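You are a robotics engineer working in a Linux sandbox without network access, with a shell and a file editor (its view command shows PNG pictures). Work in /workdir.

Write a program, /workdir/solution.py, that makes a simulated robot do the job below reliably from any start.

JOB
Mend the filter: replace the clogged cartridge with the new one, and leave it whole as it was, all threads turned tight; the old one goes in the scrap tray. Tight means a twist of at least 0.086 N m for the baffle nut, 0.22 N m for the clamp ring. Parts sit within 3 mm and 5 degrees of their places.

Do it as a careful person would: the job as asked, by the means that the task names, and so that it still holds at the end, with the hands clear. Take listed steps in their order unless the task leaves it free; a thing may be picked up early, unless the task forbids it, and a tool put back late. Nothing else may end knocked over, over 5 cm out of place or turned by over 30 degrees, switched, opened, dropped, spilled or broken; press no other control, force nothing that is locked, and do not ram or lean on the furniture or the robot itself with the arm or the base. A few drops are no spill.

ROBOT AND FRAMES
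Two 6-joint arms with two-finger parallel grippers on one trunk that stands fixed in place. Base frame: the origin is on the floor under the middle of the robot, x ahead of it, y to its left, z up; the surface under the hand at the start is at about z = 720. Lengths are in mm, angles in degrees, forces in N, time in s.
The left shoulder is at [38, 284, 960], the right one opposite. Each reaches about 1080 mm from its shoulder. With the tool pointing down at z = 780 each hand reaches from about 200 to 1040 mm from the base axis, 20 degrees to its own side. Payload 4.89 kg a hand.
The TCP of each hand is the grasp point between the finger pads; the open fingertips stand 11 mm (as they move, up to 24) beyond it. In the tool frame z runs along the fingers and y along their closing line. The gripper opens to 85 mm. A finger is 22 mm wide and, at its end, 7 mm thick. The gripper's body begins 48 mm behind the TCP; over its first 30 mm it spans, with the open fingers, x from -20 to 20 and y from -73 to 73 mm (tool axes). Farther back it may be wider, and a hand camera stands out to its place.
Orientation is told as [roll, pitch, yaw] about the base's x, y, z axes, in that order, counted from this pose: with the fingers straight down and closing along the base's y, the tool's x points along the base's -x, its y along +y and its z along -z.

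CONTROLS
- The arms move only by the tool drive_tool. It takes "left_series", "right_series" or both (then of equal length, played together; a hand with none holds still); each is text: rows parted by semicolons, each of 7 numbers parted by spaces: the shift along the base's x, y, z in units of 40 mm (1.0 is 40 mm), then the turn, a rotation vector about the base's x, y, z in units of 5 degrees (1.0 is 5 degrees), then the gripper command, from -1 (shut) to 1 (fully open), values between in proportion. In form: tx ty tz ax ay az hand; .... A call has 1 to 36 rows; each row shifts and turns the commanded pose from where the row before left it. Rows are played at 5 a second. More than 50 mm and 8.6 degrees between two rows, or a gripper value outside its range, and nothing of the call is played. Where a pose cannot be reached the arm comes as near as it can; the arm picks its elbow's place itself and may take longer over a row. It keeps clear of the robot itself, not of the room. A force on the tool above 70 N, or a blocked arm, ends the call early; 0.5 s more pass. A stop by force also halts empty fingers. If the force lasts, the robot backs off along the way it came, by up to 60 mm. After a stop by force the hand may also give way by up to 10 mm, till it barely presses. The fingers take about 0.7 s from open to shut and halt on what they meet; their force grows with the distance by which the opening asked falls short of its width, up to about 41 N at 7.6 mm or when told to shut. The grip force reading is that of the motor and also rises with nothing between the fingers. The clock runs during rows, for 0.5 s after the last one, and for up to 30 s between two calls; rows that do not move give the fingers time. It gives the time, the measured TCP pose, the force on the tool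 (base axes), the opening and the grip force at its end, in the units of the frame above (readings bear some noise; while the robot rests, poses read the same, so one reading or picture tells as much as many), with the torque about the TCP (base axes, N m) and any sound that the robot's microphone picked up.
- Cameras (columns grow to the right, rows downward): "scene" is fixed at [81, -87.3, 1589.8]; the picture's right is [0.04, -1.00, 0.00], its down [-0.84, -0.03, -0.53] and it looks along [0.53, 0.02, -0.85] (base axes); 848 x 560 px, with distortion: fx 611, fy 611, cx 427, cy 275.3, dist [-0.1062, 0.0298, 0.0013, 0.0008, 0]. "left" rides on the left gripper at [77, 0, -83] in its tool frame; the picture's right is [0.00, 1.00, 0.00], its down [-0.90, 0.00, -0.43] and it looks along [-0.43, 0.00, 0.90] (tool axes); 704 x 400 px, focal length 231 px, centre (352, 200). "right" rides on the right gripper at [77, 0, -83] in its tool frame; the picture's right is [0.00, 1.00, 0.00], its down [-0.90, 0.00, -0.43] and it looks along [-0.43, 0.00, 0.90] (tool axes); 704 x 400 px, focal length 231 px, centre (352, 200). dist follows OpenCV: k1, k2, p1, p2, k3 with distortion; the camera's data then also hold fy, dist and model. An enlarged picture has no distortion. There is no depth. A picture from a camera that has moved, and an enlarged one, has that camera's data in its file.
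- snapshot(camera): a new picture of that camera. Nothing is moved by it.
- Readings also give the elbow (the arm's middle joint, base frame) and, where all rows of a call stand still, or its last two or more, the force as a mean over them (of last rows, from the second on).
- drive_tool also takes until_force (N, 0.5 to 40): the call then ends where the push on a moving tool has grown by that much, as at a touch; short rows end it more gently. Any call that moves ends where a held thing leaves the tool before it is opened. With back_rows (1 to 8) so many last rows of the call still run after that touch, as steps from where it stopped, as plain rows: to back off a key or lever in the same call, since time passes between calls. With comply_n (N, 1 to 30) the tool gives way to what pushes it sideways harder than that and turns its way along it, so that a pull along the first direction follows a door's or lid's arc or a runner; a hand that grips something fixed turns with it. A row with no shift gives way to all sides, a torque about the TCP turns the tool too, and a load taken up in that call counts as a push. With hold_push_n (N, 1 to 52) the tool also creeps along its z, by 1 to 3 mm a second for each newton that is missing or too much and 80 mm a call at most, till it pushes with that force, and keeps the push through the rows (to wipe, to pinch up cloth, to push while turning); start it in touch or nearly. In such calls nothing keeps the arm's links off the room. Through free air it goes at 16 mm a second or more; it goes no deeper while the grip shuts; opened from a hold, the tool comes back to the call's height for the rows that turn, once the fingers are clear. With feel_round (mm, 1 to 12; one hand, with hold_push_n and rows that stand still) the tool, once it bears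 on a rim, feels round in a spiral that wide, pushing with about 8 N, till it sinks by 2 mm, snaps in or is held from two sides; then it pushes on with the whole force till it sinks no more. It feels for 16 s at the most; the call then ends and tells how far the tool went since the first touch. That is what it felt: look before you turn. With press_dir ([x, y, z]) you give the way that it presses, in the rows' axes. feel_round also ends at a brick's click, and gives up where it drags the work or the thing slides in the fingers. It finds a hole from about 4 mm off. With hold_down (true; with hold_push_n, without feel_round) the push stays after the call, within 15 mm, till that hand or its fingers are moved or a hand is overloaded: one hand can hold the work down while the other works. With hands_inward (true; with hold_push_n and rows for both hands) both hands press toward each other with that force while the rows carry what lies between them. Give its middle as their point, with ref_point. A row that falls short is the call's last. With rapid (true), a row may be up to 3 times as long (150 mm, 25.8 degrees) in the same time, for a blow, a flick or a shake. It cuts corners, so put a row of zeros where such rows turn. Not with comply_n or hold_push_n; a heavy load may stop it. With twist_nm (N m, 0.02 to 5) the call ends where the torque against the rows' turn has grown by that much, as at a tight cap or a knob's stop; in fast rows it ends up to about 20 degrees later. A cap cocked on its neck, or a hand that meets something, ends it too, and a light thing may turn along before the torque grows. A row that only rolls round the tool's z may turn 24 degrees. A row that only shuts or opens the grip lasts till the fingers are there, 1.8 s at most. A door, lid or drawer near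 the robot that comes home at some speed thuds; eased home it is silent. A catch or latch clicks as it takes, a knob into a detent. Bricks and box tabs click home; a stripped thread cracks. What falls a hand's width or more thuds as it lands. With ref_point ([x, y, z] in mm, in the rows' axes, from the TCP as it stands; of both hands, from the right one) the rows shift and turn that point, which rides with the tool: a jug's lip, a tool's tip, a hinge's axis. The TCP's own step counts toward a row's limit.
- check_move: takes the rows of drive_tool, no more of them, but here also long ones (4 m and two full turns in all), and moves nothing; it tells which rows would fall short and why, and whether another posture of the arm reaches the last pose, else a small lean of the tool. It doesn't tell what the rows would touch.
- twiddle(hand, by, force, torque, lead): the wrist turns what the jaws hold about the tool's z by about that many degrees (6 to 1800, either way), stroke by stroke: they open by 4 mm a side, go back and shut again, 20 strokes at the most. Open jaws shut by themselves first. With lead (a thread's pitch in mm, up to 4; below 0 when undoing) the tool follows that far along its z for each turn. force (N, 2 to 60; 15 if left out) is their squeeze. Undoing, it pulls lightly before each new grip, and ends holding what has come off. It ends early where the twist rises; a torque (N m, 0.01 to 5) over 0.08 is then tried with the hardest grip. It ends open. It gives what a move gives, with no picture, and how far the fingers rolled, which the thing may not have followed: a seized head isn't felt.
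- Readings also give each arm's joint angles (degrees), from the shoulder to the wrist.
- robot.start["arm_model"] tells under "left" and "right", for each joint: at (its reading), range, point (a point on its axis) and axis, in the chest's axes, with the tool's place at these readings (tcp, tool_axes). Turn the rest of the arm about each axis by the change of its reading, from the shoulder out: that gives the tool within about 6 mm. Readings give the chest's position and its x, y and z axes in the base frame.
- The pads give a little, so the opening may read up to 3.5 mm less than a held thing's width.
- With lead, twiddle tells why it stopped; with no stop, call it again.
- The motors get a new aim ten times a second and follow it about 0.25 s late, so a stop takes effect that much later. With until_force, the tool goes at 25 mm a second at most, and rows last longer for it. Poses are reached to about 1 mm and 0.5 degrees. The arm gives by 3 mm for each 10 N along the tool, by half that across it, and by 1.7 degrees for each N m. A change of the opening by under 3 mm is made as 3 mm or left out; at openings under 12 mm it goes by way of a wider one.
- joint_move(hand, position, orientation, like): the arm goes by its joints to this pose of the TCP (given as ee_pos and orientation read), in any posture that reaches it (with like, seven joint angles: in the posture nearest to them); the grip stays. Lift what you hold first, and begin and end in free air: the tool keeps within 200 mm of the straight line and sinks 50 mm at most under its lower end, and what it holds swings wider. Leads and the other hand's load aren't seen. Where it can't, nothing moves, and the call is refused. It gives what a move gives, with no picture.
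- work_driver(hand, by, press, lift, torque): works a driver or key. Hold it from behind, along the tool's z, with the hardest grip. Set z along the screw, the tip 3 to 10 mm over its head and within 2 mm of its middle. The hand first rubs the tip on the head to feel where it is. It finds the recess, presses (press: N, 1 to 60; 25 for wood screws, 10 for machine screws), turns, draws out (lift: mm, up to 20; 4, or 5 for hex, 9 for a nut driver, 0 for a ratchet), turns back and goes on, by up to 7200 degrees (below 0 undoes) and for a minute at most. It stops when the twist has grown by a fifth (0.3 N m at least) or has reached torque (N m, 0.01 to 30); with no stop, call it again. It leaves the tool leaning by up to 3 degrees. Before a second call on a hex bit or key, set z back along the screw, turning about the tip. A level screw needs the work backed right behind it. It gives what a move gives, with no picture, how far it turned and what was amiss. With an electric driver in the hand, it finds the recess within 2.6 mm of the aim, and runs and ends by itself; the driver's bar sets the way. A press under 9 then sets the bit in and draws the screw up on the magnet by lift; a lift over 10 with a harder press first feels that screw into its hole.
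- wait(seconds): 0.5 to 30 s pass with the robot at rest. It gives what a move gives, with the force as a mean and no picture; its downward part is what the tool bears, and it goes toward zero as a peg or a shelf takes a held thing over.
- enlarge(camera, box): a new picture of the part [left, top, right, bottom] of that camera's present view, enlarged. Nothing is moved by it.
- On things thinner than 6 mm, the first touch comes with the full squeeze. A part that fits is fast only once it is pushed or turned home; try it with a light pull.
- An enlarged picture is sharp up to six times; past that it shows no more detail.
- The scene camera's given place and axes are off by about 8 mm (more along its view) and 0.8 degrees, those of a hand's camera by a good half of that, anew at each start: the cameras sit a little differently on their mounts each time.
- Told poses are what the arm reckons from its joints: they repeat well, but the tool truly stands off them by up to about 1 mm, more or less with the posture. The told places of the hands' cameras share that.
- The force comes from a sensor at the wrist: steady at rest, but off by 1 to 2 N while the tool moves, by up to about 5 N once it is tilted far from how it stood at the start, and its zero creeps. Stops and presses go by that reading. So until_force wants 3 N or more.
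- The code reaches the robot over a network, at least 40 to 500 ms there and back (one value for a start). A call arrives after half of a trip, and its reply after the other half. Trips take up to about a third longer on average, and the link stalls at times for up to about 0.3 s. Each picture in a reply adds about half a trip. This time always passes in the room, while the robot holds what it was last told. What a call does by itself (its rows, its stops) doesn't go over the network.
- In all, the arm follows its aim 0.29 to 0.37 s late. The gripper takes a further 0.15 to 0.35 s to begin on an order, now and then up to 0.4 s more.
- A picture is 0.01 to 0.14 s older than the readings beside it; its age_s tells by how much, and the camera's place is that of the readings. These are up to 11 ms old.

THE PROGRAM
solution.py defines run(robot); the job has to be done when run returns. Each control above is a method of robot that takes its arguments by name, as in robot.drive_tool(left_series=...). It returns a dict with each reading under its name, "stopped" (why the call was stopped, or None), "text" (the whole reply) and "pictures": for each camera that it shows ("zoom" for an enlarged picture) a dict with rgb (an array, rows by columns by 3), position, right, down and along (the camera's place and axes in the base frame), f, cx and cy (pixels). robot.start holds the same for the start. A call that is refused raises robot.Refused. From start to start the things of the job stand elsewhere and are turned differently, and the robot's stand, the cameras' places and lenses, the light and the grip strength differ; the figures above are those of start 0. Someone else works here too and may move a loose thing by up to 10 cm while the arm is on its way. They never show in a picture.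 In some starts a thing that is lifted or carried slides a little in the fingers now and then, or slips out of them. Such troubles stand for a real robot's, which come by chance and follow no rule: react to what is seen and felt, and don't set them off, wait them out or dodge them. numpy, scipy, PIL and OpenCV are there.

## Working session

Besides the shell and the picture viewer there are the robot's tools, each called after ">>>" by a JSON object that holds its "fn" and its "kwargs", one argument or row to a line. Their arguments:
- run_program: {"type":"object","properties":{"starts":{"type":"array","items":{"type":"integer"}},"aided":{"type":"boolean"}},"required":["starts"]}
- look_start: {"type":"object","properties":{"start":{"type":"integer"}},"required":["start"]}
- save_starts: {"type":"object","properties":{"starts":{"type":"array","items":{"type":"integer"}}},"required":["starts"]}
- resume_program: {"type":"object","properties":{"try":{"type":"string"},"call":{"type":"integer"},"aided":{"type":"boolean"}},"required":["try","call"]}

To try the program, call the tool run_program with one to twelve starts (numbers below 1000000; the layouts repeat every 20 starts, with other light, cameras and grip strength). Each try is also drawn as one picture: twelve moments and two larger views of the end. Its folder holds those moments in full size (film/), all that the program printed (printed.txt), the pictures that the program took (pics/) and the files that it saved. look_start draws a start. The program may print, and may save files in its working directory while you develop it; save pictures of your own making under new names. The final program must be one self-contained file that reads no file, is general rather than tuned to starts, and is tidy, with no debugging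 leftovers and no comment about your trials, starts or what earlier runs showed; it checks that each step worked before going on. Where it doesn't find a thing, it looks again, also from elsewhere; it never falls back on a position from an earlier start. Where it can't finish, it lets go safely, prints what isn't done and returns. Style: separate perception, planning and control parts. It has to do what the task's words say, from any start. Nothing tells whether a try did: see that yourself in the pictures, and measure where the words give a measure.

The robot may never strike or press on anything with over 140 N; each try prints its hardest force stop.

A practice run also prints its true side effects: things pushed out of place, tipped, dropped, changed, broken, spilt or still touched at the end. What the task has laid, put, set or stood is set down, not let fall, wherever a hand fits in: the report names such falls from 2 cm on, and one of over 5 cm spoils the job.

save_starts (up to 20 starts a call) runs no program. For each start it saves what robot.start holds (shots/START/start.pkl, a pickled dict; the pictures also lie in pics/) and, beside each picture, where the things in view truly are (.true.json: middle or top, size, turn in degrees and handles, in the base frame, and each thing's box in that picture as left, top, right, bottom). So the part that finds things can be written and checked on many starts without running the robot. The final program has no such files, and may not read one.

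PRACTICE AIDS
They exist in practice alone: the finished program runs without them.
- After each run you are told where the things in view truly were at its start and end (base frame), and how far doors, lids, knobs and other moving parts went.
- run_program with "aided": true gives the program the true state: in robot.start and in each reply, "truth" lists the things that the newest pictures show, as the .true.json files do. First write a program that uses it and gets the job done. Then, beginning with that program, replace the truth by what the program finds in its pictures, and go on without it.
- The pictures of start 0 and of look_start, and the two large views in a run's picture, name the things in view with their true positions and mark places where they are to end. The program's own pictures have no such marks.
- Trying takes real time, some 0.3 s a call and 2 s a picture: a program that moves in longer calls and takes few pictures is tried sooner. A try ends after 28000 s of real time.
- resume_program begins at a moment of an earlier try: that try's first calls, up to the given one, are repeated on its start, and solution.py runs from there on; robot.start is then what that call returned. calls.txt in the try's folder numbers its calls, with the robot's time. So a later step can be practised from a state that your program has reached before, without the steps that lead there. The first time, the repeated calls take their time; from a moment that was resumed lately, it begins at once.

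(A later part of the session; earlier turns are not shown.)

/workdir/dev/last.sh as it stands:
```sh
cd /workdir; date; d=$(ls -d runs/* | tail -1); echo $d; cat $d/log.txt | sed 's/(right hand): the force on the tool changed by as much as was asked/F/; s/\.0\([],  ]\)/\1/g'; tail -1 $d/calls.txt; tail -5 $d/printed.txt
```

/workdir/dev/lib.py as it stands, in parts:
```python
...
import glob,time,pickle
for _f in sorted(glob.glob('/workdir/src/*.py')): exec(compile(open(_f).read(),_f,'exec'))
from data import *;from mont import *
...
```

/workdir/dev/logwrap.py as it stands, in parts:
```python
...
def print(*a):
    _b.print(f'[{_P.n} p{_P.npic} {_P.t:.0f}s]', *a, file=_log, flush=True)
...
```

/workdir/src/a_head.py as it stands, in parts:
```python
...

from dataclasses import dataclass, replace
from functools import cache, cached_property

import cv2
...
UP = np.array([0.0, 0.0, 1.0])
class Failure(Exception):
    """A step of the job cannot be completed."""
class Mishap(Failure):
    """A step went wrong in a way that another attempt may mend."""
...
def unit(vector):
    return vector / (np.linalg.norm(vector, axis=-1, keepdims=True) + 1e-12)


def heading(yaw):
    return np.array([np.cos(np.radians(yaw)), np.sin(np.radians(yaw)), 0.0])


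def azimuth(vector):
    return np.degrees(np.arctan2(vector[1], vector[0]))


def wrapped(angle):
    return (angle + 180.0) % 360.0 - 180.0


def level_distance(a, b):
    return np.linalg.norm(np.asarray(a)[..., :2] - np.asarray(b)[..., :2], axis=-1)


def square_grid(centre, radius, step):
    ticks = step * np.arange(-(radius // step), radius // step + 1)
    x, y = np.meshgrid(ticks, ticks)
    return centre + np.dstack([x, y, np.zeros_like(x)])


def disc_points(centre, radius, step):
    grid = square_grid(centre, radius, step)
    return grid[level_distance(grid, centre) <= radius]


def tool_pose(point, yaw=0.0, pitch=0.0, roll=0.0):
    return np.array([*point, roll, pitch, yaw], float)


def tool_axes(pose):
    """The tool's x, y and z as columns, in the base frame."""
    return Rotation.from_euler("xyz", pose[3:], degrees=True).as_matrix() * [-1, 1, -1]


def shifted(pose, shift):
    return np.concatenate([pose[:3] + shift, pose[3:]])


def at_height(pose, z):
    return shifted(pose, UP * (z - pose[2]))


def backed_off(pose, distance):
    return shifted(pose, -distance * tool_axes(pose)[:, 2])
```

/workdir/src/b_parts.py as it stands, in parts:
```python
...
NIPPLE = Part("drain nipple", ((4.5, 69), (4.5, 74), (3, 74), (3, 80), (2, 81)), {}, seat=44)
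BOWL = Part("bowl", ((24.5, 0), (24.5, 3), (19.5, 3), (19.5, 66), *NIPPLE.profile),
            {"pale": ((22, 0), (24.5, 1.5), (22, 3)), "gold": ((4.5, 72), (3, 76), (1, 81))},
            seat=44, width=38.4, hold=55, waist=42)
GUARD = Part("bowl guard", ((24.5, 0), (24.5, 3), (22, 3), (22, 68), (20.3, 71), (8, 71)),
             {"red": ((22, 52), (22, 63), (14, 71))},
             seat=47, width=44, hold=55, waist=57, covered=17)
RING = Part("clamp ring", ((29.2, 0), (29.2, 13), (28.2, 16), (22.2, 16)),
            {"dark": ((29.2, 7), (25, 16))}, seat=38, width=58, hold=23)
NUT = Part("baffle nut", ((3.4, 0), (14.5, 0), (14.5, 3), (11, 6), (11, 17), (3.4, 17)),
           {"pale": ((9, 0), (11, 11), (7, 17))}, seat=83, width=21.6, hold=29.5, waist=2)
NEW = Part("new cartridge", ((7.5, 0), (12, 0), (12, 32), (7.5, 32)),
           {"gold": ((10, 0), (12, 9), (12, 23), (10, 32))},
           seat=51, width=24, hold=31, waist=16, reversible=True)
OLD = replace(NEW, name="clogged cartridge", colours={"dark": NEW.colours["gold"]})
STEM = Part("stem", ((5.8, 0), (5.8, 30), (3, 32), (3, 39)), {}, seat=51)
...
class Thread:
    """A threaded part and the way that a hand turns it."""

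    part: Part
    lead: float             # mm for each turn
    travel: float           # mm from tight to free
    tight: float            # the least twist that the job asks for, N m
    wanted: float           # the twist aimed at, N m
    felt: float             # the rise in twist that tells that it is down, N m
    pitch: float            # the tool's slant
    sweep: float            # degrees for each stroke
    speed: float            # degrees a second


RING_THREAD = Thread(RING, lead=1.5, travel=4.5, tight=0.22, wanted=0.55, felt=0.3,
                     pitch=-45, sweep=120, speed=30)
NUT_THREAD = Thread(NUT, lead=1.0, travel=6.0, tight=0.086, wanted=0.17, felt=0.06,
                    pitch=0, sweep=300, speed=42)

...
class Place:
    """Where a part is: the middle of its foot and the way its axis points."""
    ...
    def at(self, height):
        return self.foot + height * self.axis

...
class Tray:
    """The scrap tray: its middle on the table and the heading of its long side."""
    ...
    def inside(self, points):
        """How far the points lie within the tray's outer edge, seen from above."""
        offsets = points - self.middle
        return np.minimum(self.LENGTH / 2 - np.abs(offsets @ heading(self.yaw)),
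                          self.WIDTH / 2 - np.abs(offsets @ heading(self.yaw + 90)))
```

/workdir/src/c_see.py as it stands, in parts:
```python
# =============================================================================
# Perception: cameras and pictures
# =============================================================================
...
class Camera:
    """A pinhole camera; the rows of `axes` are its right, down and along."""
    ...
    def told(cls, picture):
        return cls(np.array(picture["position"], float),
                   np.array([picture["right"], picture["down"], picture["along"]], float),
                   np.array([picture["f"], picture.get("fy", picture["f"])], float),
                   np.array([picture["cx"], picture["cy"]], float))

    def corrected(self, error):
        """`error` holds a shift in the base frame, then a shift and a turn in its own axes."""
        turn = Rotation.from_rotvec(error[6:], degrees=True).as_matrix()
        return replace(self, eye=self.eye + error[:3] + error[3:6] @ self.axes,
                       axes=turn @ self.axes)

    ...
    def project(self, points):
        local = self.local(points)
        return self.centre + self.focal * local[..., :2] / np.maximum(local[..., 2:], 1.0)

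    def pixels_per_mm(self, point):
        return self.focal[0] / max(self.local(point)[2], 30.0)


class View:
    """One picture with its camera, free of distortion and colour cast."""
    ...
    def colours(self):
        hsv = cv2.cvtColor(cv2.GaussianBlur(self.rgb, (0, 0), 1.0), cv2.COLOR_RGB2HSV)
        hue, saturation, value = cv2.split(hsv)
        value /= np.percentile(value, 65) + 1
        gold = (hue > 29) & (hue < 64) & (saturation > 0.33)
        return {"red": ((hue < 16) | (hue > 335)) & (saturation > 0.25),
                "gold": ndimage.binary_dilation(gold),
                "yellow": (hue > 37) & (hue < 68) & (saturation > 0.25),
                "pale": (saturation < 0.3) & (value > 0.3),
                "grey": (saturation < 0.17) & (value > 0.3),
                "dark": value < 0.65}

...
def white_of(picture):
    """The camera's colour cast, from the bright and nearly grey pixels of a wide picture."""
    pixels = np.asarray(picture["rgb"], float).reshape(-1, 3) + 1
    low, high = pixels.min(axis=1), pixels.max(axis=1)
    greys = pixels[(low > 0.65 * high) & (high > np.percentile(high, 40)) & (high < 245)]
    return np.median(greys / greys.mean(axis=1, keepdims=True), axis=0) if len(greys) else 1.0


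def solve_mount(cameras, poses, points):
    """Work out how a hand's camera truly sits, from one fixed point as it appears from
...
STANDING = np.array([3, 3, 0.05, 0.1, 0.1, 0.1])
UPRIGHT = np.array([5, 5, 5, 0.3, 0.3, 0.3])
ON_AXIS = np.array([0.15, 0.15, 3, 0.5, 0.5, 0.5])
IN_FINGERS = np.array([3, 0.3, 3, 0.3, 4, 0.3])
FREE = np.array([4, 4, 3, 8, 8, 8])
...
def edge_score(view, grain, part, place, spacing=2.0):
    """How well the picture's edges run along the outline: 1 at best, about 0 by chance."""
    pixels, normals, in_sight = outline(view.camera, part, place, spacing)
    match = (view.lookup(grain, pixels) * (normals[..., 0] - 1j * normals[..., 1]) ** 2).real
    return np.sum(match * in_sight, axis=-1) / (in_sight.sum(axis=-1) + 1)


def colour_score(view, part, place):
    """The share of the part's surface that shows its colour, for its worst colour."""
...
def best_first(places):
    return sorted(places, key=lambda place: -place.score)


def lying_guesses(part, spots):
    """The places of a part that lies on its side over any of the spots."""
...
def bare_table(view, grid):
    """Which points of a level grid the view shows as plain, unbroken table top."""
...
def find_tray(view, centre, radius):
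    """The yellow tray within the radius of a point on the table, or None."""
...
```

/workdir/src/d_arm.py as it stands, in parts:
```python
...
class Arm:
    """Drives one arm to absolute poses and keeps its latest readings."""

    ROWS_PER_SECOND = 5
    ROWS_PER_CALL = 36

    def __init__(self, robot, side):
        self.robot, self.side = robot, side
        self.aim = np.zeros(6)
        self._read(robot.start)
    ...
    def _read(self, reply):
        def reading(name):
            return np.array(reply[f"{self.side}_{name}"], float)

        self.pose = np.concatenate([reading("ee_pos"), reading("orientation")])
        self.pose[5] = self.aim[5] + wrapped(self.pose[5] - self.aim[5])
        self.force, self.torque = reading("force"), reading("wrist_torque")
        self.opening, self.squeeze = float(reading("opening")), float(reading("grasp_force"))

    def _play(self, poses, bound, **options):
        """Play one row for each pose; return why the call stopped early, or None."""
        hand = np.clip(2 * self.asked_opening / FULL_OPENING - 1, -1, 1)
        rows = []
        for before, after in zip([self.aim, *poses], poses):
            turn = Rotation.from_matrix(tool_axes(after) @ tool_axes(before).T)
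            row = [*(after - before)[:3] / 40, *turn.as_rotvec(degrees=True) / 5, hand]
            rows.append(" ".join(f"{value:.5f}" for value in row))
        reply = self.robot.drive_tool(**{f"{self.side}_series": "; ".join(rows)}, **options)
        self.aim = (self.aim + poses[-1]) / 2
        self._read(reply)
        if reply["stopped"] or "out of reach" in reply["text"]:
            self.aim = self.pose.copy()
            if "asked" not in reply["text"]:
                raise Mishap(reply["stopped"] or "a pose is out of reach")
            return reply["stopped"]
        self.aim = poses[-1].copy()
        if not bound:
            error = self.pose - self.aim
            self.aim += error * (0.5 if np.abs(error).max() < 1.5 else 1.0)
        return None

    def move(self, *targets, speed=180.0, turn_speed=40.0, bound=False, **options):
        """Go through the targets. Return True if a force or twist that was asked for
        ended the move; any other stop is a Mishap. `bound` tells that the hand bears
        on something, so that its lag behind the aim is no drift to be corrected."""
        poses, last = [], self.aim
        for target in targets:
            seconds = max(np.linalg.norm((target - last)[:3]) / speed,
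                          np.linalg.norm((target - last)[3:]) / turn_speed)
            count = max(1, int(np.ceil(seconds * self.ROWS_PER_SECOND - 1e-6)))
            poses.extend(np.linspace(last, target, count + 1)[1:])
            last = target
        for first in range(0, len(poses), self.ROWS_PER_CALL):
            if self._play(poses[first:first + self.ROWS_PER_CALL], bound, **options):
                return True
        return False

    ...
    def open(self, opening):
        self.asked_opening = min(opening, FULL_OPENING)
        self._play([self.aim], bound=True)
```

View /workdir/dev/m.png

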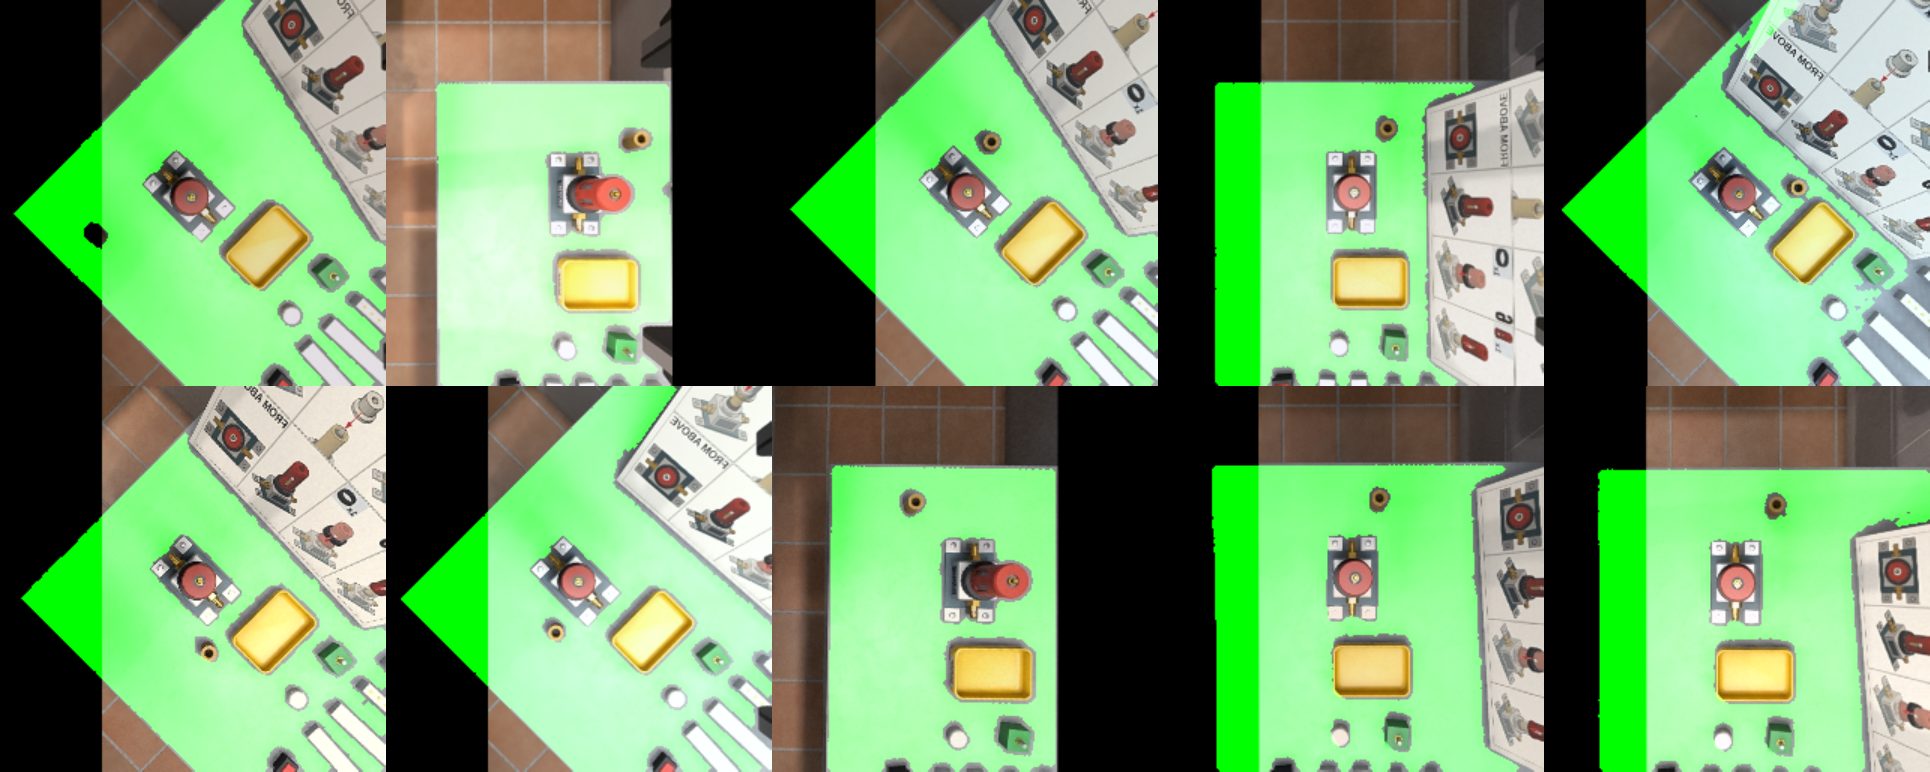

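```bash
cd /workdir && sed -i 's/(saturation < 0.17)/(saturation < 0.22)/' src/c_see.py && git mv src/d_arm.py src/e_arm.py 2>/dev/null || mv src/d_arm.py src/e_arm.py; cat > src/d_plan.py <<'E'

# =============================================================================
# Planning
# =============================================================================

TABLE_HEIGHT = 720.0
SHOULDERS = {"left": np.array([38.0, 284.0, 960.0]), "right": np.array([38.0, -284.0, 960.0])}
FULL_OPENING = 85.0
FINGER_WIDTH = 22.0


class Goal(Enum):
    ASIDE = "standing on the table"
    TRAY = "in the scrap tray"
    SEAT = "in its place in the filter"


def fingertip_reach(opening):
    return np.interp(opening, [0, 24, 59, 85], [24, 23.3, 19, 11])


def fingertip_drop(opening, pitch):
    """How far the fingers' lowest corner lies under the TCP."""
    angle = np.radians(abs(pitch))
    return fingertip_reach(opening) * np.cos(angle) + FINGER_WIDTH / 2 * np.sin(angle)


def hand_spheres(opening):
    """Rows of (x, y, z, radius) in the tool frame that fill fingers, body and camera."""
    tip, half = fingertip_reach(opening), opening / 2
    fingers = [(x, half + 4, z, 4) for x in (-7, 0, 7) for z in (tip - 4, tip - 14, tip - 26)]
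    links = [(0, half + 11, -22, 13), (0, half + 17, -42, 16), (0, 48, -66, 21), (0, 20, -68, 21)]
    camera = [(82, 20, -92, 20), (50, 12, -100, 20), (-43, 12, -95, 20)]
    wrist = [(0, 0, -115, 42), (0, 0, -165, 45), (0, 0, -240, 65)]
    one_side = np.array(fingers + links + camera, float)
    return np.vstack([one_side, one_side * [1, -1, 1, 1], wrist])


@dataclass
class Grasp:
    """A part as it sits in the fingers, in the tool frame."""

    part: Part
    foot: np.ndarray
    axis: np.ndarray

    @classmethod
    def of(cls, part, place, pose):
        axes = tool_axes(pose)
        return cls(part, (place.foot - pose[:3]) @ axes, place.axis @ axes)

    def place(self, pose):
        axes = tool_axes(pose)
        return Place(pose[:3] + axes @ self.foot, axes @ self.axis)

    @property
    def lean(self):
        """The tool's pitch at which the part is upright."""
        return np.degrees(np.arctan2(self.axis[0], -self.axis[2]))

    @property
    def resting_pitch(self):
        """The tool's pitch that stands the part up or, where none does, lays it level."""
        return self.lean if abs(self.lean) < 62 else self.lean - np.copysign(93, self.lean)

    def spheres(self):
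        """Rows like those of the hand; the ring hangs round the guard and below it."""
        radius, low = self.part.radius, 0.0
        if self.part is GUARD:
            radius, low = RING.radius, RING.seat - GUARD.seat
        across = unit(np.cross(self.axis, [0, 1, 0]))
        spokes = [heading(yaw)[0] * across + heading(yaw) * [0, 1, 0] for yaw in range(0, 360, 30)]
        return np.array([[*(self.foot + z * self.axis + r * spoke), 1.0] for spoke in spokes
                         for z in (low, self.part.height) for r in (radius / 3, radius)])

    def pose_on(self, spot, yaw, pitch):
        """The tool's pose that rests the part on the spot."""
        pose = tool_pose(np.zeros(3), yaw, pitch)
        place = self.place(pose)
        middle = place.at(self.part.height / 2)
        return shifted(pose, spot - [middle[0], middle[1], lowest_point(self.part, place)])


def lowest_point(part, place):
    slope = np.sin(np.radians(place.tilt))
    return min(place.at(z)[2] - radius * slope for radius, z in part.profile)


class Bench:
    """What is known of the table: the filter's axis, bare ground, tray and parts."""

    RADIUS, STEP = 340.0, 2.5

    def __init__(self, axis):
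        self.axis = axis
        self.grid = square_grid(axis, self.RADIUS, self.STEP)
        self.bare = level_distance(self.grid, axis) > 60
        self.tray = None
        self.places = {part: self.seat(part) for part in (OLD, NUT, BOWL, GUARD)}

    def seat(self, part):
        return Place(self.axis + part.seat * UP, UP)

    def on_filter(self, place):
        return level_distance(place.foot, self.axis) < 15

    def set_ground(self, bare):
        """Take the bare table as seen, and count in what the loose things stand on."""
        under_cartridge = level_distance(self.grid, self.places[NEW].foot) < 28
        self.bare = ~ndimage.binary_opening(
            ~(bare | under_cartridge | (self.tray.inside(self.grid) > -14)), iterations=2)

    def fulfils(self, part, goal):
        place = self.places[part]
        middle = place.at(part.height / 2)
        if goal is Goal.TRAY:
            depth = lowest_point(part, place) - self.axis[2]
            return self.tray.inside(middle) > 12 and depth < Tray.FLOOR + 6
        if goal is Goal.SEAT:
            return np.linalg.norm(place.foot - self.seat(part).foot) < 2.8 and place.tilt < 4
        return level_distance(middle, self.axis) > 70 and place.tilt < 15

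    # ---- obstacles ----

    def obstacles(self, without=None):
        """The tops of upright columns that stand for all that the hand should not meet.
        Things that are not known are taken to be the taller the wider they are."""
        from_axis = level_distance(self.grid, self.axis)
        unknown = 30 + 1.5 * self.STEP * ndimage.distance_transform_edt(~self.bare)
        heights = np.select([from_axis < 8, from_axis < 38, from_axis < 58, from_axis < 82],
                            [STEM.seat + STEM.height, BOWL.seat, 26, 8], np.minimum(unknown, 270))
        columns = [(self.grid + heights[..., None] * UP)[::2, ::2][~self.bare[::2, ::2]]]
        if self.tray:
            columns.append(self.grid[np.abs(self.tray.inside(self.grid) - 2) < 2] + Tray.RIM * UP)
        for part, place in self.places.items():
            if part is not without:
                drums = part.drums + ([(RING.radius, 0, 16)] if part is GUARD else [])
                slope = np.sin(np.radians(place.tilt))
                columns += [disc_points(place.at(z) + radius * slope * UP, radius + 1, 3.0)
                            for radius, bottom, top in drums for z in (bottom, (bottom + top) / 2, top)]
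        return np.vstack(columns)

    def _gaps(self, pose, spheres, columns):
        """Level distances from the spheres to the columns near them, and heights over them."""
        centres = pose[:3] + spheres[:, :3] @ tool_axes(pose).T
        near = columns[level_distance(columns, centres.mean(axis=0)) < 240]
        return level_distance(centres, near[:, None]), centres[:, 2] - near[:, None, 2]

    def _crowding(self, poses, spheres, columns):
        """A cost that grows as the hand comes within 8 mm of something at the poses."""
        clearance = 8.0
        for pose in poses:
            level, over = self._gaps(pose, spheres, columns)
            clearance = np.min(np.hypot(level, np.maximum(over, 0)) - spheres[:, 3], initial=clearance)
        return 2 * (8 - clearance) + 20 * max(1.5 - clearance, 0)

    def route(self, start, end, spheres, carried=None):
        """Waypoints up, across and down, no higher than it takes to clear everything."""
        columns, margin = self.obstacles(without=carried), 16.0
        height = max(start[2], end[2])
        count = int(level_distance(start, end) / 12 + np.abs(end - start)[3:].max() / 8)
        for pose in np.linspace(start, end, count + 2)[1:-1]:
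            level, over = self._gaps(pose, spheres, columns)
            short = (spheres[:, 3] + margin - over)[level < spheres[:, 3] + margin]
            height = max(height, pose[2] + np.max(short, initial=0))
        return [at_height(start, height), at_height(end, height), end]

    # ---- where parts may be, and where they may go ----

    def ground_under(self, points):
        """The points set down on the table or on the tray's floor."""
        floor = Tray.FLOOR * (self.tray.inside(points) > 0) if self.tray else 0.0
        return points + (self.axis[2] + floor - points[..., 2])[..., None] * UP

    def resting_places(self, part, centre, radius):
        """Sets of guesses at how a loose part may have come to rest near a point."""
        open_ground = (ndimage.binary_dilation(self.bare, iterations=1)
                       | (level_distance(self.grid, self.axis) < 82))
        spots = self.ground_under(self.grid[open_ground & (level_distance(self.grid, centre) < radius)])
        guesses = [Place(spots, UP), lying_guesses(part, spots[::2])]
        if part is NUT:
            guesses.append(Place(spots + part.height * UP, -UP))
        if level_distance(centre, self.axis) < radius:
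            feet = disc_points(self.seat(part).foot, 7, 2.0)[:, None] + np.arange(-34, 76, 2)[:, None] * UP
            guesses.append(Place(feet[feet[..., 2] > self.axis[2] + RING.seat], UP))
        return guesses

    def parking_spots(self, part):
        """Free spots near the filter and away from edges and other things, the best first."""
        spots = self.grid[::4, ::4].reshape(-1, 3)
        room = self.STEP * ndimage.distance_transform_edt(self.bare)[::4, ::4].ravel()
        room = np.minimum(room, 10 - self.tray.inside(spots))
        apart = np.min([level_distance(spots, place.at(other.height / 2))
                        for other, place in self.places.items() if other is not part], axis=0)
        merit = np.minimum(room, 75) + np.minimum(apart, 105) - 0.4 * level_distance(spots, self.axis)
        free = (room > RING.radius + 8) & (apart > 70)
        return spots[free][np.argsort(-merit[free])]

    # ---- poses of the hand, each list with the best first ----

    def grasp_poses(self, part, place):
        """Pairs of a pose that grips the part and the opening to come in with."""
        options = []
        if place.tilt < 35:
            opening = max(part.width + 16, 2 * part.radius + 8)
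            for yaw, pitch in product(range(-120, 121, 15), (0, -20, -35)):
                pose = backed_off(tool_pose(place.at(part.hold - 12), yaw, pitch), 12)
                options.append((abs(yaw) / 15 + 2 * abs(pitch), pose))
        else:
            opening = 2 * part.radius + 14
            yaws = range(-180, 180, 30) if place.tilt > 145 else azimuth(place.axis) + np.array([0, 180])
            for yaw, pitch in product(yaws, (-45, -35, 0, 35, 45, 52)):
                pose = backed_off(tool_pose(place.at(part.waist), wrapped(yaw), pitch), 12)
                lowest = self.ground_under(pose[:3])[2] + 2 + fingertip_drop(part.width, pitch)
                pose = at_height(pose, max(pose[2], lowest))
                lean = Grasp.of(part, facing_hand(part, place, pose), pose).lean
                useful = abs(pitch) > 40 if place.tilt > 145 else -51 < lean < 58
                options.append(((abs(pitch + lean) if useful else 400 + 5 * abs(pitch)) / 8, pose))
        spheres, columns = hand_spheres(opening), self.obstacles(without=part)
        options.sort(key=lambda option: option[0] + self._crowding(
            [option[1], backed_off(option[1], 30)], spheres, columns))
        return [(pose, opening) for _, pose in options]

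    def release_poses(self, grasp, goal, best_yaw=0.0):
        """Poses that bring the held part to its goal."""
        part, slants = grasp.part, [0]
        if goal is Goal.SEAT:
            spots = [self.seat(part).foot]
        elif goal is Goal.TRAY:
            middle, along = self.tray.middle + Tray.FLOOR * UP, heading(self.tray.yaw)
            spots, slants = [middle, middle - 20 * along, middle + 20 * along], [0, -15, -30]
        else:
            spots = self.parking_spots(part)[:24:6]
        options = []
        for (rank, spot), slant, turn in product(enumerate(spots), slants, range(-150, 151, 30)):
            pitch = grasp.resting_pitch + slant
            pose = grasp.pose_on(spot, best_yaw + turn, pitch)
            pose = at_height(pose, max(pose[2], spot[2] + fingertip_drop(part.width, pitch)))
            options.append((3 * rank + 2 * abs(slant) + abs(turn) / 10, pose))
        spheres, columns = hand_spheres(part.width + 16), self.obstacles(without=part)
        if goal is Goal.SEAT:
            columns = columns[level_distance(columns, self.axis) > 35]
        options.sort(key=lambda option: option[0] + self._crowding([option[1]], spheres, columns))
        return [pose for _, pose in options]

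    def headroom(self, part, goal):
        """How far over its goal a part has to be held to be clear of what it goes onto."""
        if goal is not Goal.SEAT:
            return Tray.RIM + 14
        below = [STEM] + [other for other in (NUT, BOWL) if other.radius < part.radius]
        top = BOWL.seat + BOWL.height if part is GUARD else max(p.seat + p.height for p in below)
        return top + 16 - (RING if part is GUARD else part).seat

    def thread_pose(self, thread, yaw, rise=0.0):
        """The grasp on a threaded part that stands `rise` over its seat. A slanted hand
        stays a little short of the axis, to keep its palm off the guard."""
        point = self.seat(thread.part).at(thread.part.hold + rise)
        return tool_pose(point + thread.pitch / 11 * heading(yaw), yaw, thread.pitch)

    def stroke_middles(self, thread, side):
        """Yaws about which the hand can sweep; the wrist's own middle faces from the shoulder."""
        easy = azimuth(self.axis - SHOULDERS[side]) if thread.sweep > 180 else 0.0
        columns = self.obstacles()
        columns = columns[level_distance(columns, self.axis) > 60]
        spheres = hand_spheres(thread.part.width + 14)

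        def cost(middle):
            yaws = middle + np.linspace(-0.5, 0.5, 9) * thread.sweep
            poses = [self.thread_pose(thread, yaw) for yaw in yaws]
            return abs(middle - easy) + self._crowding(poses, spheres, columns)

        return sorted(easy + np.arange(-45, 46, 15), key=cost)

    def helix(self, pose, end_yaw, lead):
        """Waypoints that screw the tool about the filter's axis from the pose to a yaw."""
        angle = end_yaw - pose[5]
        return [tool_pose(self.axis + lead * turn / 360 * UP
                          + Rotation.from_euler("z", turn, degrees=True).apply(pose[:3] - self.axis),
                          pose[5] + turn, pose[4], pose[3])
                for turn in np.linspace(0, angle, int(abs(angle) / 24) + 2)[1:]]


def facing_hand(part, place, pose):
    """The place, told so that the top of a reversible part is its end toward the hand."""
    if part.reversible and place.axis @ tool_axes(pose)[:, 2] > 0:
        return Place(place.at(part.height), -place.axis, place.score)
    return place


def viewpoints(point, height, side, yaw=0.0):
    """Poses that look down at a point, drawn ever nearer to the shoulder."""
    inward = heading(azimuth(SHOULDERS[side] - point))
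    return [at_height(tool_pose(point + pull * inward, yaw), height) for pull in (0, 45, 90, 140, 200)]


def handiest_side(points):
    return min(SHOULDERS, key=lambda side: level_distance(np.array(points), SHOULDERS[side]).max())

E
cat > src/e_arm.py <<'E'

# =============================================================================
# Control: one arm and its camera
# =============================================================================

class Arm:
    """Drives one arm to absolute poses and keeps its latest readings."""

    ROWS_PER_SECOND = 5
    ROWS_PER_CALL = 36
    PLAIN_TURN_SPEED = 42.0

    def __init__(self, robot, side):
        self.robot, self.side = robot, side
        self.aim = np.zeros(6)
        self._read(robot.start)
        self.aim = self.pose.copy()
        self.asked_opening = FULL_OPENING
        self.grasp = None

    def _read(self, reply):
        def reading(name):
            return np.array(reply[f"{self.side}_{name}"], float)

        self.pose = np.concatenate([reading("ee_pos"), reading("orientation")])
        self.pose[5] = self.aim[5] + wrapped(self.pose[5] - self.aim[5])
        self.force, self.torque = reading("force"), reading("wrist_torque")
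        self.opening = float(reading("opening"))

    def _series(self, poses):
        hand = np.clip(2 * self.asked_opening / FULL_OPENING - 1, -1, 1)
        rows = []
        for before, after in zip([self.aim, *poses], poses):
            turn = Rotation.from_matrix(tool_axes(after) @ tool_axes(before).T)
            row = [*(after - before)[:3] / 40, *turn.as_rotvec(degrees=True) / 5, hand]
            rows.append(" ".join(f"{value:.5f}" for value in row))
        return {f"{self.side}_series": "; ".join(rows)}

    def _steps(self, targets, speed, turn_speed):
        poses, last = [], self.aim
        for target in targets:
            seconds = max(np.linalg.norm((target - last)[:3]) / speed,
                          np.linalg.norm((target - last)[3:]) / turn_speed)
            count = max(1, int(np.ceil(seconds * self.ROWS_PER_SECOND - 1e-6)))
            poses.extend(np.linspace(last, target, count + 1)[1:])
            last = target
        return poses

    def _play(self, poses, bound, **stops):
        """Play one row for each pose; return whether a stop that was asked for ended it."""
        try:
            reply = self.robot.drive_tool(**self._series(poses), **stops)
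        except self.robot.Refused as refusal:
            raise Mishap(f"a move was refused: {refusal}") from None
        self.aim = (self.aim + poses[-1]) / 2
        self._read(reply)
        if reply["stopped"] or "out of reach" in reply["text"]:
            self.aim = self.pose.copy()
            if not any(words in reply["text"] for words in ("as was asked", "amount asked")):
                raise Mishap(reply["stopped"] or "a pose is out of reach")
            return True
        self.aim = poses[-1].copy()
        if not bound:
            error = self.pose - self.aim
            self.aim += error * (0.5 if np.abs(error).max() < 1.5 else 1.0)
        return False

    def reaches(self, *targets):
        poses = self._steps(targets, speed=2000, turn_speed=250)
        try:
            return "would fall short" not in self.robot.check_move(**self._series(poses))["text"]
        except self.robot.Refused:
            return False

    def move(self, *targets, speed=180.0, turn_speed=40.0, bound=False, **stops):
        """Go through the targets. Return True if a force or twist that was asked for
        ended the move; any other stop is a Mishap. `bound` tells that the hand bears
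        on something, so that its lag behind the aim is no drift to be corrected."""
        poses = self._steps(targets, speed, turn_speed)
        if turn_speed > self.PLAIN_TURN_SPEED:
            stops["rapid"] = True
        return any(self._play(poses[first:first + self.ROWS_PER_CALL], bound, **stops)
                   for first in range(0, len(poses), self.ROWS_PER_CALL))

    def feel(self, target, speed=25.0, force=5.0, bound=False):
        """Go slowly toward the target; return True if the hand met something first."""
        return self.move(target, speed=speed, bound=bound, until_force=force)

    def travel(self, bench, target):
        """Go to the target over everything on the bench."""
        spheres, carried = hand_spheres(max(self.opening, self.asked_opening)), None
        if self.grasp:
            spheres, carried = np.vstack([spheres, self.grasp.spheres()]), self.grasp.part
        self.move(*bench.route(self.aim, target, spheres, carried), speed=120 if carried else 200)

    def settle(self, target):
        """Take out what error is left from the target, in free air."""
        for _ in range(3):
            if np.abs(self.pose - target).max() > 0.55:
                self.move(target)

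    def rest(self, seconds=0.6):
        self._play([self.aim] * int(np.ceil(seconds * self.ROWS_PER_SECOND)), bound=True)

    def set_fingers(self, opening):
        self.asked_opening = min(opening, FULL_OPENING)
        self._play([self.aim], bound=True)

    def first_reachable(self, options, path=lambda pose: [pose]):
        for option in options:
            if self.reaches(*path(option)):
                return option
        raise Mishap(f"the {self.side} arm does not reach there")

    def park(self):
        """Go up and out to its own side, out of the other arm's way."""
        spot = SHOULDERS[self.side] * [1, 2, 1] + [390, 0, 220]
        self.move(at_height(self.aim, max(self.aim[2], TABLE_HEIGHT + 320)), tool_pose(spot))


class Eye:
    """The camera on an arm's hand."""

    def __init__(self, arm):
        self.arm = arm
        picture = arm.robot.start["pictures"][arm.side]
        camera, axes = Camera.told(picture), tool_axes(arm.pose)
        self.in_tool = replace(camera, eye=(camera.eye - arm.pose[:3]) @ axes, axes=camera.axes @ axes)
        self.size = np.array(np.shape(picture["rgb"])[1::-1])
        self.white = white_of(picture)
        self.error = np.zeros(9)

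    def _take(self, middle, zoom):
        half = self.size / 2 / np.clip(zoom, 1.2, 6.0)
        middle = np.clip(middle, half, self.size - half)
        box = [int(round(value)) for value in (*(middle - half), *(middle + half))]
        picture = self.arm.robot.enlarge(camera=self.arm.side, box=box)["pictures"]["zoom"]
        return View(picture, Camera.told(picture).corrected(self.error), self.white)

    def look_round(self):
        """The widest view that the fingers leave free."""
        return self._take(self.size * [0.5, 0.0], 1.6)

    def look_at(self, point, radius):
        """A view that is filled by a ball of the radius about the point."""
        pose, axes = self.arm.pose, tool_axes(self.arm.pose)
        camera = replace(self.in_tool, eye=pose[:3] + axes @ self.in_tool.eye,
                         axes=self.in_tool.axes @ axes.T).corrected(self.error)
        return self._take(camera.project(point), self.size[1] / (2 * radius * camera.pixels_per_mm(point)))

    def look_at_part(self, part, place, slack=12.0):
        return self.look_at(place.at(0.55 * part.height), np.hypot(part.radius, part.height / 2) + slack)

E
cat > src/f_scout.py <<'E'

# =============================================================================
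# Control: looking for things
# =============================================================================

OVERVIEW_HEIGHT = 370.0


def guard_leads(eyes):
    """Spots on the table over which the guard seems to stand: first as the start
    pictures show it, then as the hands see it from other places."""
    spots = disc_points(np.array([600.0, 0.0, TABLE_HEIGHT]), 600, 4.0)

    def leads(views):
        found = [place for view in views for place in find(
            [view], GUARD, Place(spots + GUARD.seat * UP, UP), STANDING, least=0.35, tries=4)]
        kept = []
        for place in best_first(found):
            if all(level_distance(place.foot, other) > 40 for other in kept):
                kept.append(place.at(-GUARD.seat))
        return kept

    pictures = eyes["left"].arm.robot.start["pictures"].values()
    yield from leads([View(picture, Camera.told(picture), white_of(picture)) for picture in pictures])
    for x, y in product((480, 650), (0, -280, 280)):
        spot = np.array([x, y, TABLE_HEIGHT])
        eye = call_in(eyes, handiest_side([spot]))
        hover_high(eye.arm, spot)
        yield from leads([eye.look_round()])


def call_in(eyes, side):
    """Park the other arm and return this side's camera."""
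    for other, eye in eyes.items():
        if other != side:
            eye.arm.park()
    return eyes[side]


def hover_high(arm, spot, height=OVERVIEW_HEIGHT):
    pose = arm.first_reachable(viewpoints(spot, spot[2] + height, arm.side))
    arm.move(at_height(arm.aim, max(arm.aim[2], spot[2] + 300)), pose)


def calibrate(eye, spot):
    """Look at the guard from round about, which tells both how the camera sits on the
    hand and where the filter is. Return the point on the table under its axis."""
    arm, easy = eye.arm, azimuth(spot - SHOULDERS[eye.arm.side])
    hover_high(arm, spot, 300)
    cameras, poses, tops = [], [], []
    guard = Place(spot + GUARD.seat * UP, UP)
    for distance, yaw, pitch, roll, aside in (
            (180, 0, 0, 0, 0), (60, easy - 110, 0, 0, 0), (50, easy, 0, 0, 0),
            (55, easy + 110, 0, 0, 0), (80, 0, 0, 0, 65), (55, 0, 0, -28, 0),
            (55, 0, 0, 28, 0), (80, 0, 0, 0, -65), (60, 0, -28, 0, 0)):
        top = guard.at(GUARD.height) + [0, aside, 0]
        pose = backed_off(tool_pose(top, yaw, pitch, roll), distance)
        if not arm.reaches(pose):
            continue
        arm.move(pose, turn_speed=60)
        arm.rest(0.2)
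        found = find([eye.look_at_part(GUARD, guard, slack=20)], GUARD,
                     Place(disc_points(guard.foot, 30, 1.5), UP), UPRIGHT, least=0.6)
        if found:
            guard = Place(found[0].foot, UP)
            cameras.append(eye.latest)
            poses.append(arm.pose)
            tops.append(found[0].at(GUARD.height))
    if len(tops) < 6:
        raise Mishap("the filter was seen from too few sides")
    error, top, misfit = solve_mount(cameras, poses, tops)
    if misfit > 0.8:
        raise Mishap("the views of the filter do not agree")
    eye.error = error
    return top - (GUARD.seat + GUARD.height) * UP


def find_filter(eyes):
    """Find the filter, choose the arm for the job and return that arm's scout."""
    for lead in guard_leads(eyes):
        try:
            eye = call_in(eyes, handiest_side([lead]))
            hover_high(eye.arm, lead - [40, 0, 0])
            view = eye.look_round()
            feet = disc_points(lead + GUARD.seat * UP, 70, 2.5)
            guards = find([view], GUARD, Place(feet, UP), STANDING, least=0.6)
            if not guards:
                continue
            spot = guards[0].at(-GUARD.seat)
            tray = find_tray(view, spot, Bench.RADIUS)
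            spares = find([view], NEW, Place(disc_points(spot, Bench.RADIUS, 2.5), UP), STANDING)
            needed = [spot] + [place.foot for place in spares[:1]] + ([tray.middle] if tray else [])
            eye = call_in(eyes, handiest_side(needed))
            return Scout(eye, Bench(calibrate(eye, spot)))
        except Mishap as mishap:
            print(f"Looking for the filter again: {mishap}")
    raise Failure("the filter was not found")


class Scout:
    """Moves a calibrated hand camera about and keeps the bench up to date."""

    def __init__(self, eye, bench):
        self.eye, self.arm, self.bench = eye, eye.arm, bench

    def _hover(self, point, height, yaw=0.0):
        poses = viewpoints(point, self.bench.axis[2] + height, self.arm.side, yaw)
        self.arm.travel(self.bench, self.arm.first_reachable(poses))

    def _overviews(self):
        """Wide views of the table, first round the filter and then farther out."""
        for shift in ((-130, 0), (60, 0), (-60, -170), (-60, 170), (-260, 0), (120, -150), (120, 150)):
            self._hover(self.bench.axis + [*shift, 0], OVERVIEW_HEIGHT)
            yield self.eye.look_round()

    def survey(self):
        """Map the bare table, and find the tray and the new cartridge."""
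        bench, bare = self.bench, False
        spots = bench.grid[level_distance(bench.grid, bench.axis) > 40]
        for count, view in enumerate(self._overviews(), start=1):
            bare = bare | bare_table(view, bench.grid)
            bench.tray = find_tray(view, bench.axis, bench.RADIUS) or bench.tray
            for place in find([view], NEW, Place(spots, UP), STANDING, least=0.6)[:1]:
                bench.places[NEW] = place
            if count >= 2 and bench.tray and NEW in bench.places:
                bench.set_ground(bare)
                return
        raise Failure(f"the {NEW.name if bench.tray else 'scrap tray'} was not found")

    def locate_tray(self):
        bench = self.bench
        self._hover(bench.tray.middle + [50, 0, 0], 220)
        for view in chain([self.eye.look_round()], self._overviews()):
            tray = find_tray(view, bench.tray.middle, bench.RADIUS)
            if tray:
                bench.tray = tray
                return
        raise Failure("the scrap tray was not found")

    def glance(self, part, least=0.6):
        """From where the hand is: the part upright near its last place, or None."""
        bench, last = self.bench, self.bench.places[part]
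        view = self.eye.look_at_part(part, last, slack=20)
        if bench.on_filter(last):
            feet, spread = bench.seat(part).foot + np.arange(-2, 14)[:, None] * UP, ON_AXIS
        else:
            feet, spread = bench.ground_under(disc_points(last.foot, 50, 1.5)), STANDING
        return next(iter(find([view], part, Place(feet, UP), spread, least=least)), None)

    def locate(self, part):
        """Find the part where it was left or else wherever it has got to."""
        last, place = self.bench.places[part], None
        if last.tilt < 5:
            self._hover(last.foot, last.at(part.height)[2] - self.bench.axis[2] + 65)
            place = self.glance(part)
        place = place or self._inspect(part, last) or self._search(part)
        self.bench.places[part] = facing_hand(part, place, tool_pose(place.foot))
        return self.bench.places[part]

    def _find_loose(self, views, part, centre, radius, least):
        return best_first(place for guesses in self.bench.resting_places(part, centre, radius)
                          for place in find(views, part, guesses, FREE, least=least))

    def _inspect(self, part, lead):
        """The part in any attitude near the lead, as seen from two sides, or None."""
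        middle, views = lead.at(part.height / 2), []
        for yaw in (-50, 50):
            self._hover(middle, middle[2] - self.bench.axis[2] + 135, yaw)
            views.append(self.eye.look_at_part(part, lead, slack=45))
        return next(iter(self._find_loose(views, part, middle, 45, least=0.58)), None)

    def _search(self, part):
        del self.bench.places[part]
        for view in self._overviews():
            tried = []
            for lead in self._find_loose([view], part, self.bench.axis, Bench.RADIUS, least=0.5):
                middle = lead.at(part.height / 2)
                if len(tried) < 2 and all(level_distance(middle, other) > 35 for other in tried):
                    tried.append(middle)
                    place = self._inspect(part, lead)
                    if place:
                        return place
        raise Failure(f"the {part.name} was not found")

    def check_grasp(self):
        """See how the held part sits in the fingers now."""
        arm, part = self.arm, self.arm.grasp.part
        expected, axes = arm.grasp.place(arm.pose), tool_axes(arm.pose)
        middles = expected.at(part.height / 2) + disc_points(np.zeros(3), 15, 1.2) @ axes.T[[0, 2, 1]]
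        swings = Rotation.from_rotvec(np.outer(range(-18, 19, 3), axes[:, 1]), degrees=True)
        directions = swings.apply(expected.axis)
        guesses = Place(middles[:, None] - directions * part.height / 2, directions)
        found = find([self.eye.look_at_part(part, expected)], part, guesses, IN_FINGERS, axes, least=0.42)
        if not found or arm.opening < part.width - 4:
            raise Mishap(f"the {part.name} is not in the fingers as it should be")
        arm.grasp = Grasp.of(part, found[0], arm.pose)

    def rise_of(self, part, rises):
        """How far over its seat a part of the filter is seen, among the rises, or None."""
        seat = self.bench.seat(part)
        view = self.eye.look_at(seat.at(np.mean(rises) + part.profile[1][1]), part.radius + 16)
        feet = disc_points(seat.foot, 1.5, 1.0)[:, None] + np.outer(rises, UP)
        found = find([view], part, Place(feet, UP), ON_AXIS, least=0.42)
        return found[0].foot[2] - seat.foot[2] if found else None

E
cat > src/g_job.py <<'E'

# =============================================================================
# Control: the job
# =============================================================================

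class Fitter:
    """Carries the parts and turns the threads, checking each step."""

    ATTEMPTS = 10

    def __init__(self, scout):
        self.scout, self.arm, self.bench = scout, scout.arm, scout.bench

    def _persist(self, attempt, complaint):
        """Repeat an attempt till it reports that its work is done."""
        for _ in range(self.ATTEMPTS):
            try:
                if attempt():
                    return
            except Mishap as mishap:
                print(f"Trying again: {mishap}")
                self.let_go()
        raise Failure(complaint)

    def let_go(self):
        """Leave the hand empty and in free air; what it still carries is set down."""
        arm = self.arm
        with suppress(Mishap):
            arm.rest()
            if arm.grasp and arm.opening > 3:
                pose = arm.first_reachable(self.bench.release_poses(arm.grasp, Goal.ASIDE))
                arm.travel(self.bench, shifted(pose, 60 * UP))
                arm.feel(at_height(pose, self.bench.axis[2]))
        arm.grasp = None
        with suppress(Mishap):
            if arm.asked_opening < arm.opening - 2:
                arm.set_fingers(arm.opening + 14)
            arm.move(backed_off(arm.aim, 55), speed=60)
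            arm.set_fingers(FULL_OPENING)

    # ---- carrying ----

    def bring(self, part, goal):
        """Get the part to its goal from wherever it is, and see that it is there."""
        def attempt():
            if goal is Goal.TRAY:
                self.scout.locate_tray()
            place = self.scout.locate(part)
            if self.bench.fulfils(part, goal):
                return True
            self._pick(part, place)
            straight = abs(self.arm.grasp.lean) < 15
            self._put(goal if straight or goal is Goal.TRAY else Goal.ASIDE)
            return False

        self._persist(attempt, f"the {part.name} is not {goal.value}")

    def _grip(self, part):
        self.arm.set_fingers(0)
        if not part.width - 4 < self.arm.opening < 2 * part.radius + 3:
            raise Mishap(f"the fingers did not close on the {part.name}")

    def _expect_unmoved(self, part, place):
        if place.tilt < 2 and abs(self.arm.pose[4]) < 5:
            seen = self.scout.glance(part, least=0.42)
            if seen is None or level_distance(seen.at(part.height), place.at(part.height)) > 3:
                raise Mishap(f"the {part.name} is no longer where it was")

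    def _pick(self, part, place):
        arm, on_filter = self.arm, self.bench.on_filter(place)
        if part is NUT and on_filter and abs(place.foot[2] - self.bench.seat(NUT).foot[2]) < 8:
            self._unscrew(NUT_THREAD, max(place.foot[2] - self.bench.seat(NUT).foot[2], 0))
            arm.grasp = Grasp(NUT, NUT.hold * UP, -UP)
            return
        standoff = max(part.height - part.hold, 0) + 38
        pose, arm.asked_opening = arm.first_reachable(
            self.bench.grasp_poses(part, place),
            lambda option: [backed_off(option[0], standoff + 20), option[0]])
        arm.travel(self.bench, backed_off(pose, standoff))
        self._expect_unmoved(part, place)
        if arm.feel(pose) and np.linalg.norm((arm.pose - pose)[:3]) > 3:
            raise Mishap(f"the fingers met something on the way to the {part.name}")
        if not on_filter:
            self._expect_unmoved(part, place)
        self._grip(part)
        grasp = Grasp.of(part, facing_hand(part, place, arm.pose), arm.pose)
        if part is GUARD and on_filter:
            self._ease_guard_off()
        elif arm.feel(shifted(arm.aim, 10 * UP), force=12):
            raise Mishap(f"the {part.name} does not come up")
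        arm.grasp = grasp

    def _ease_guard_off(self):
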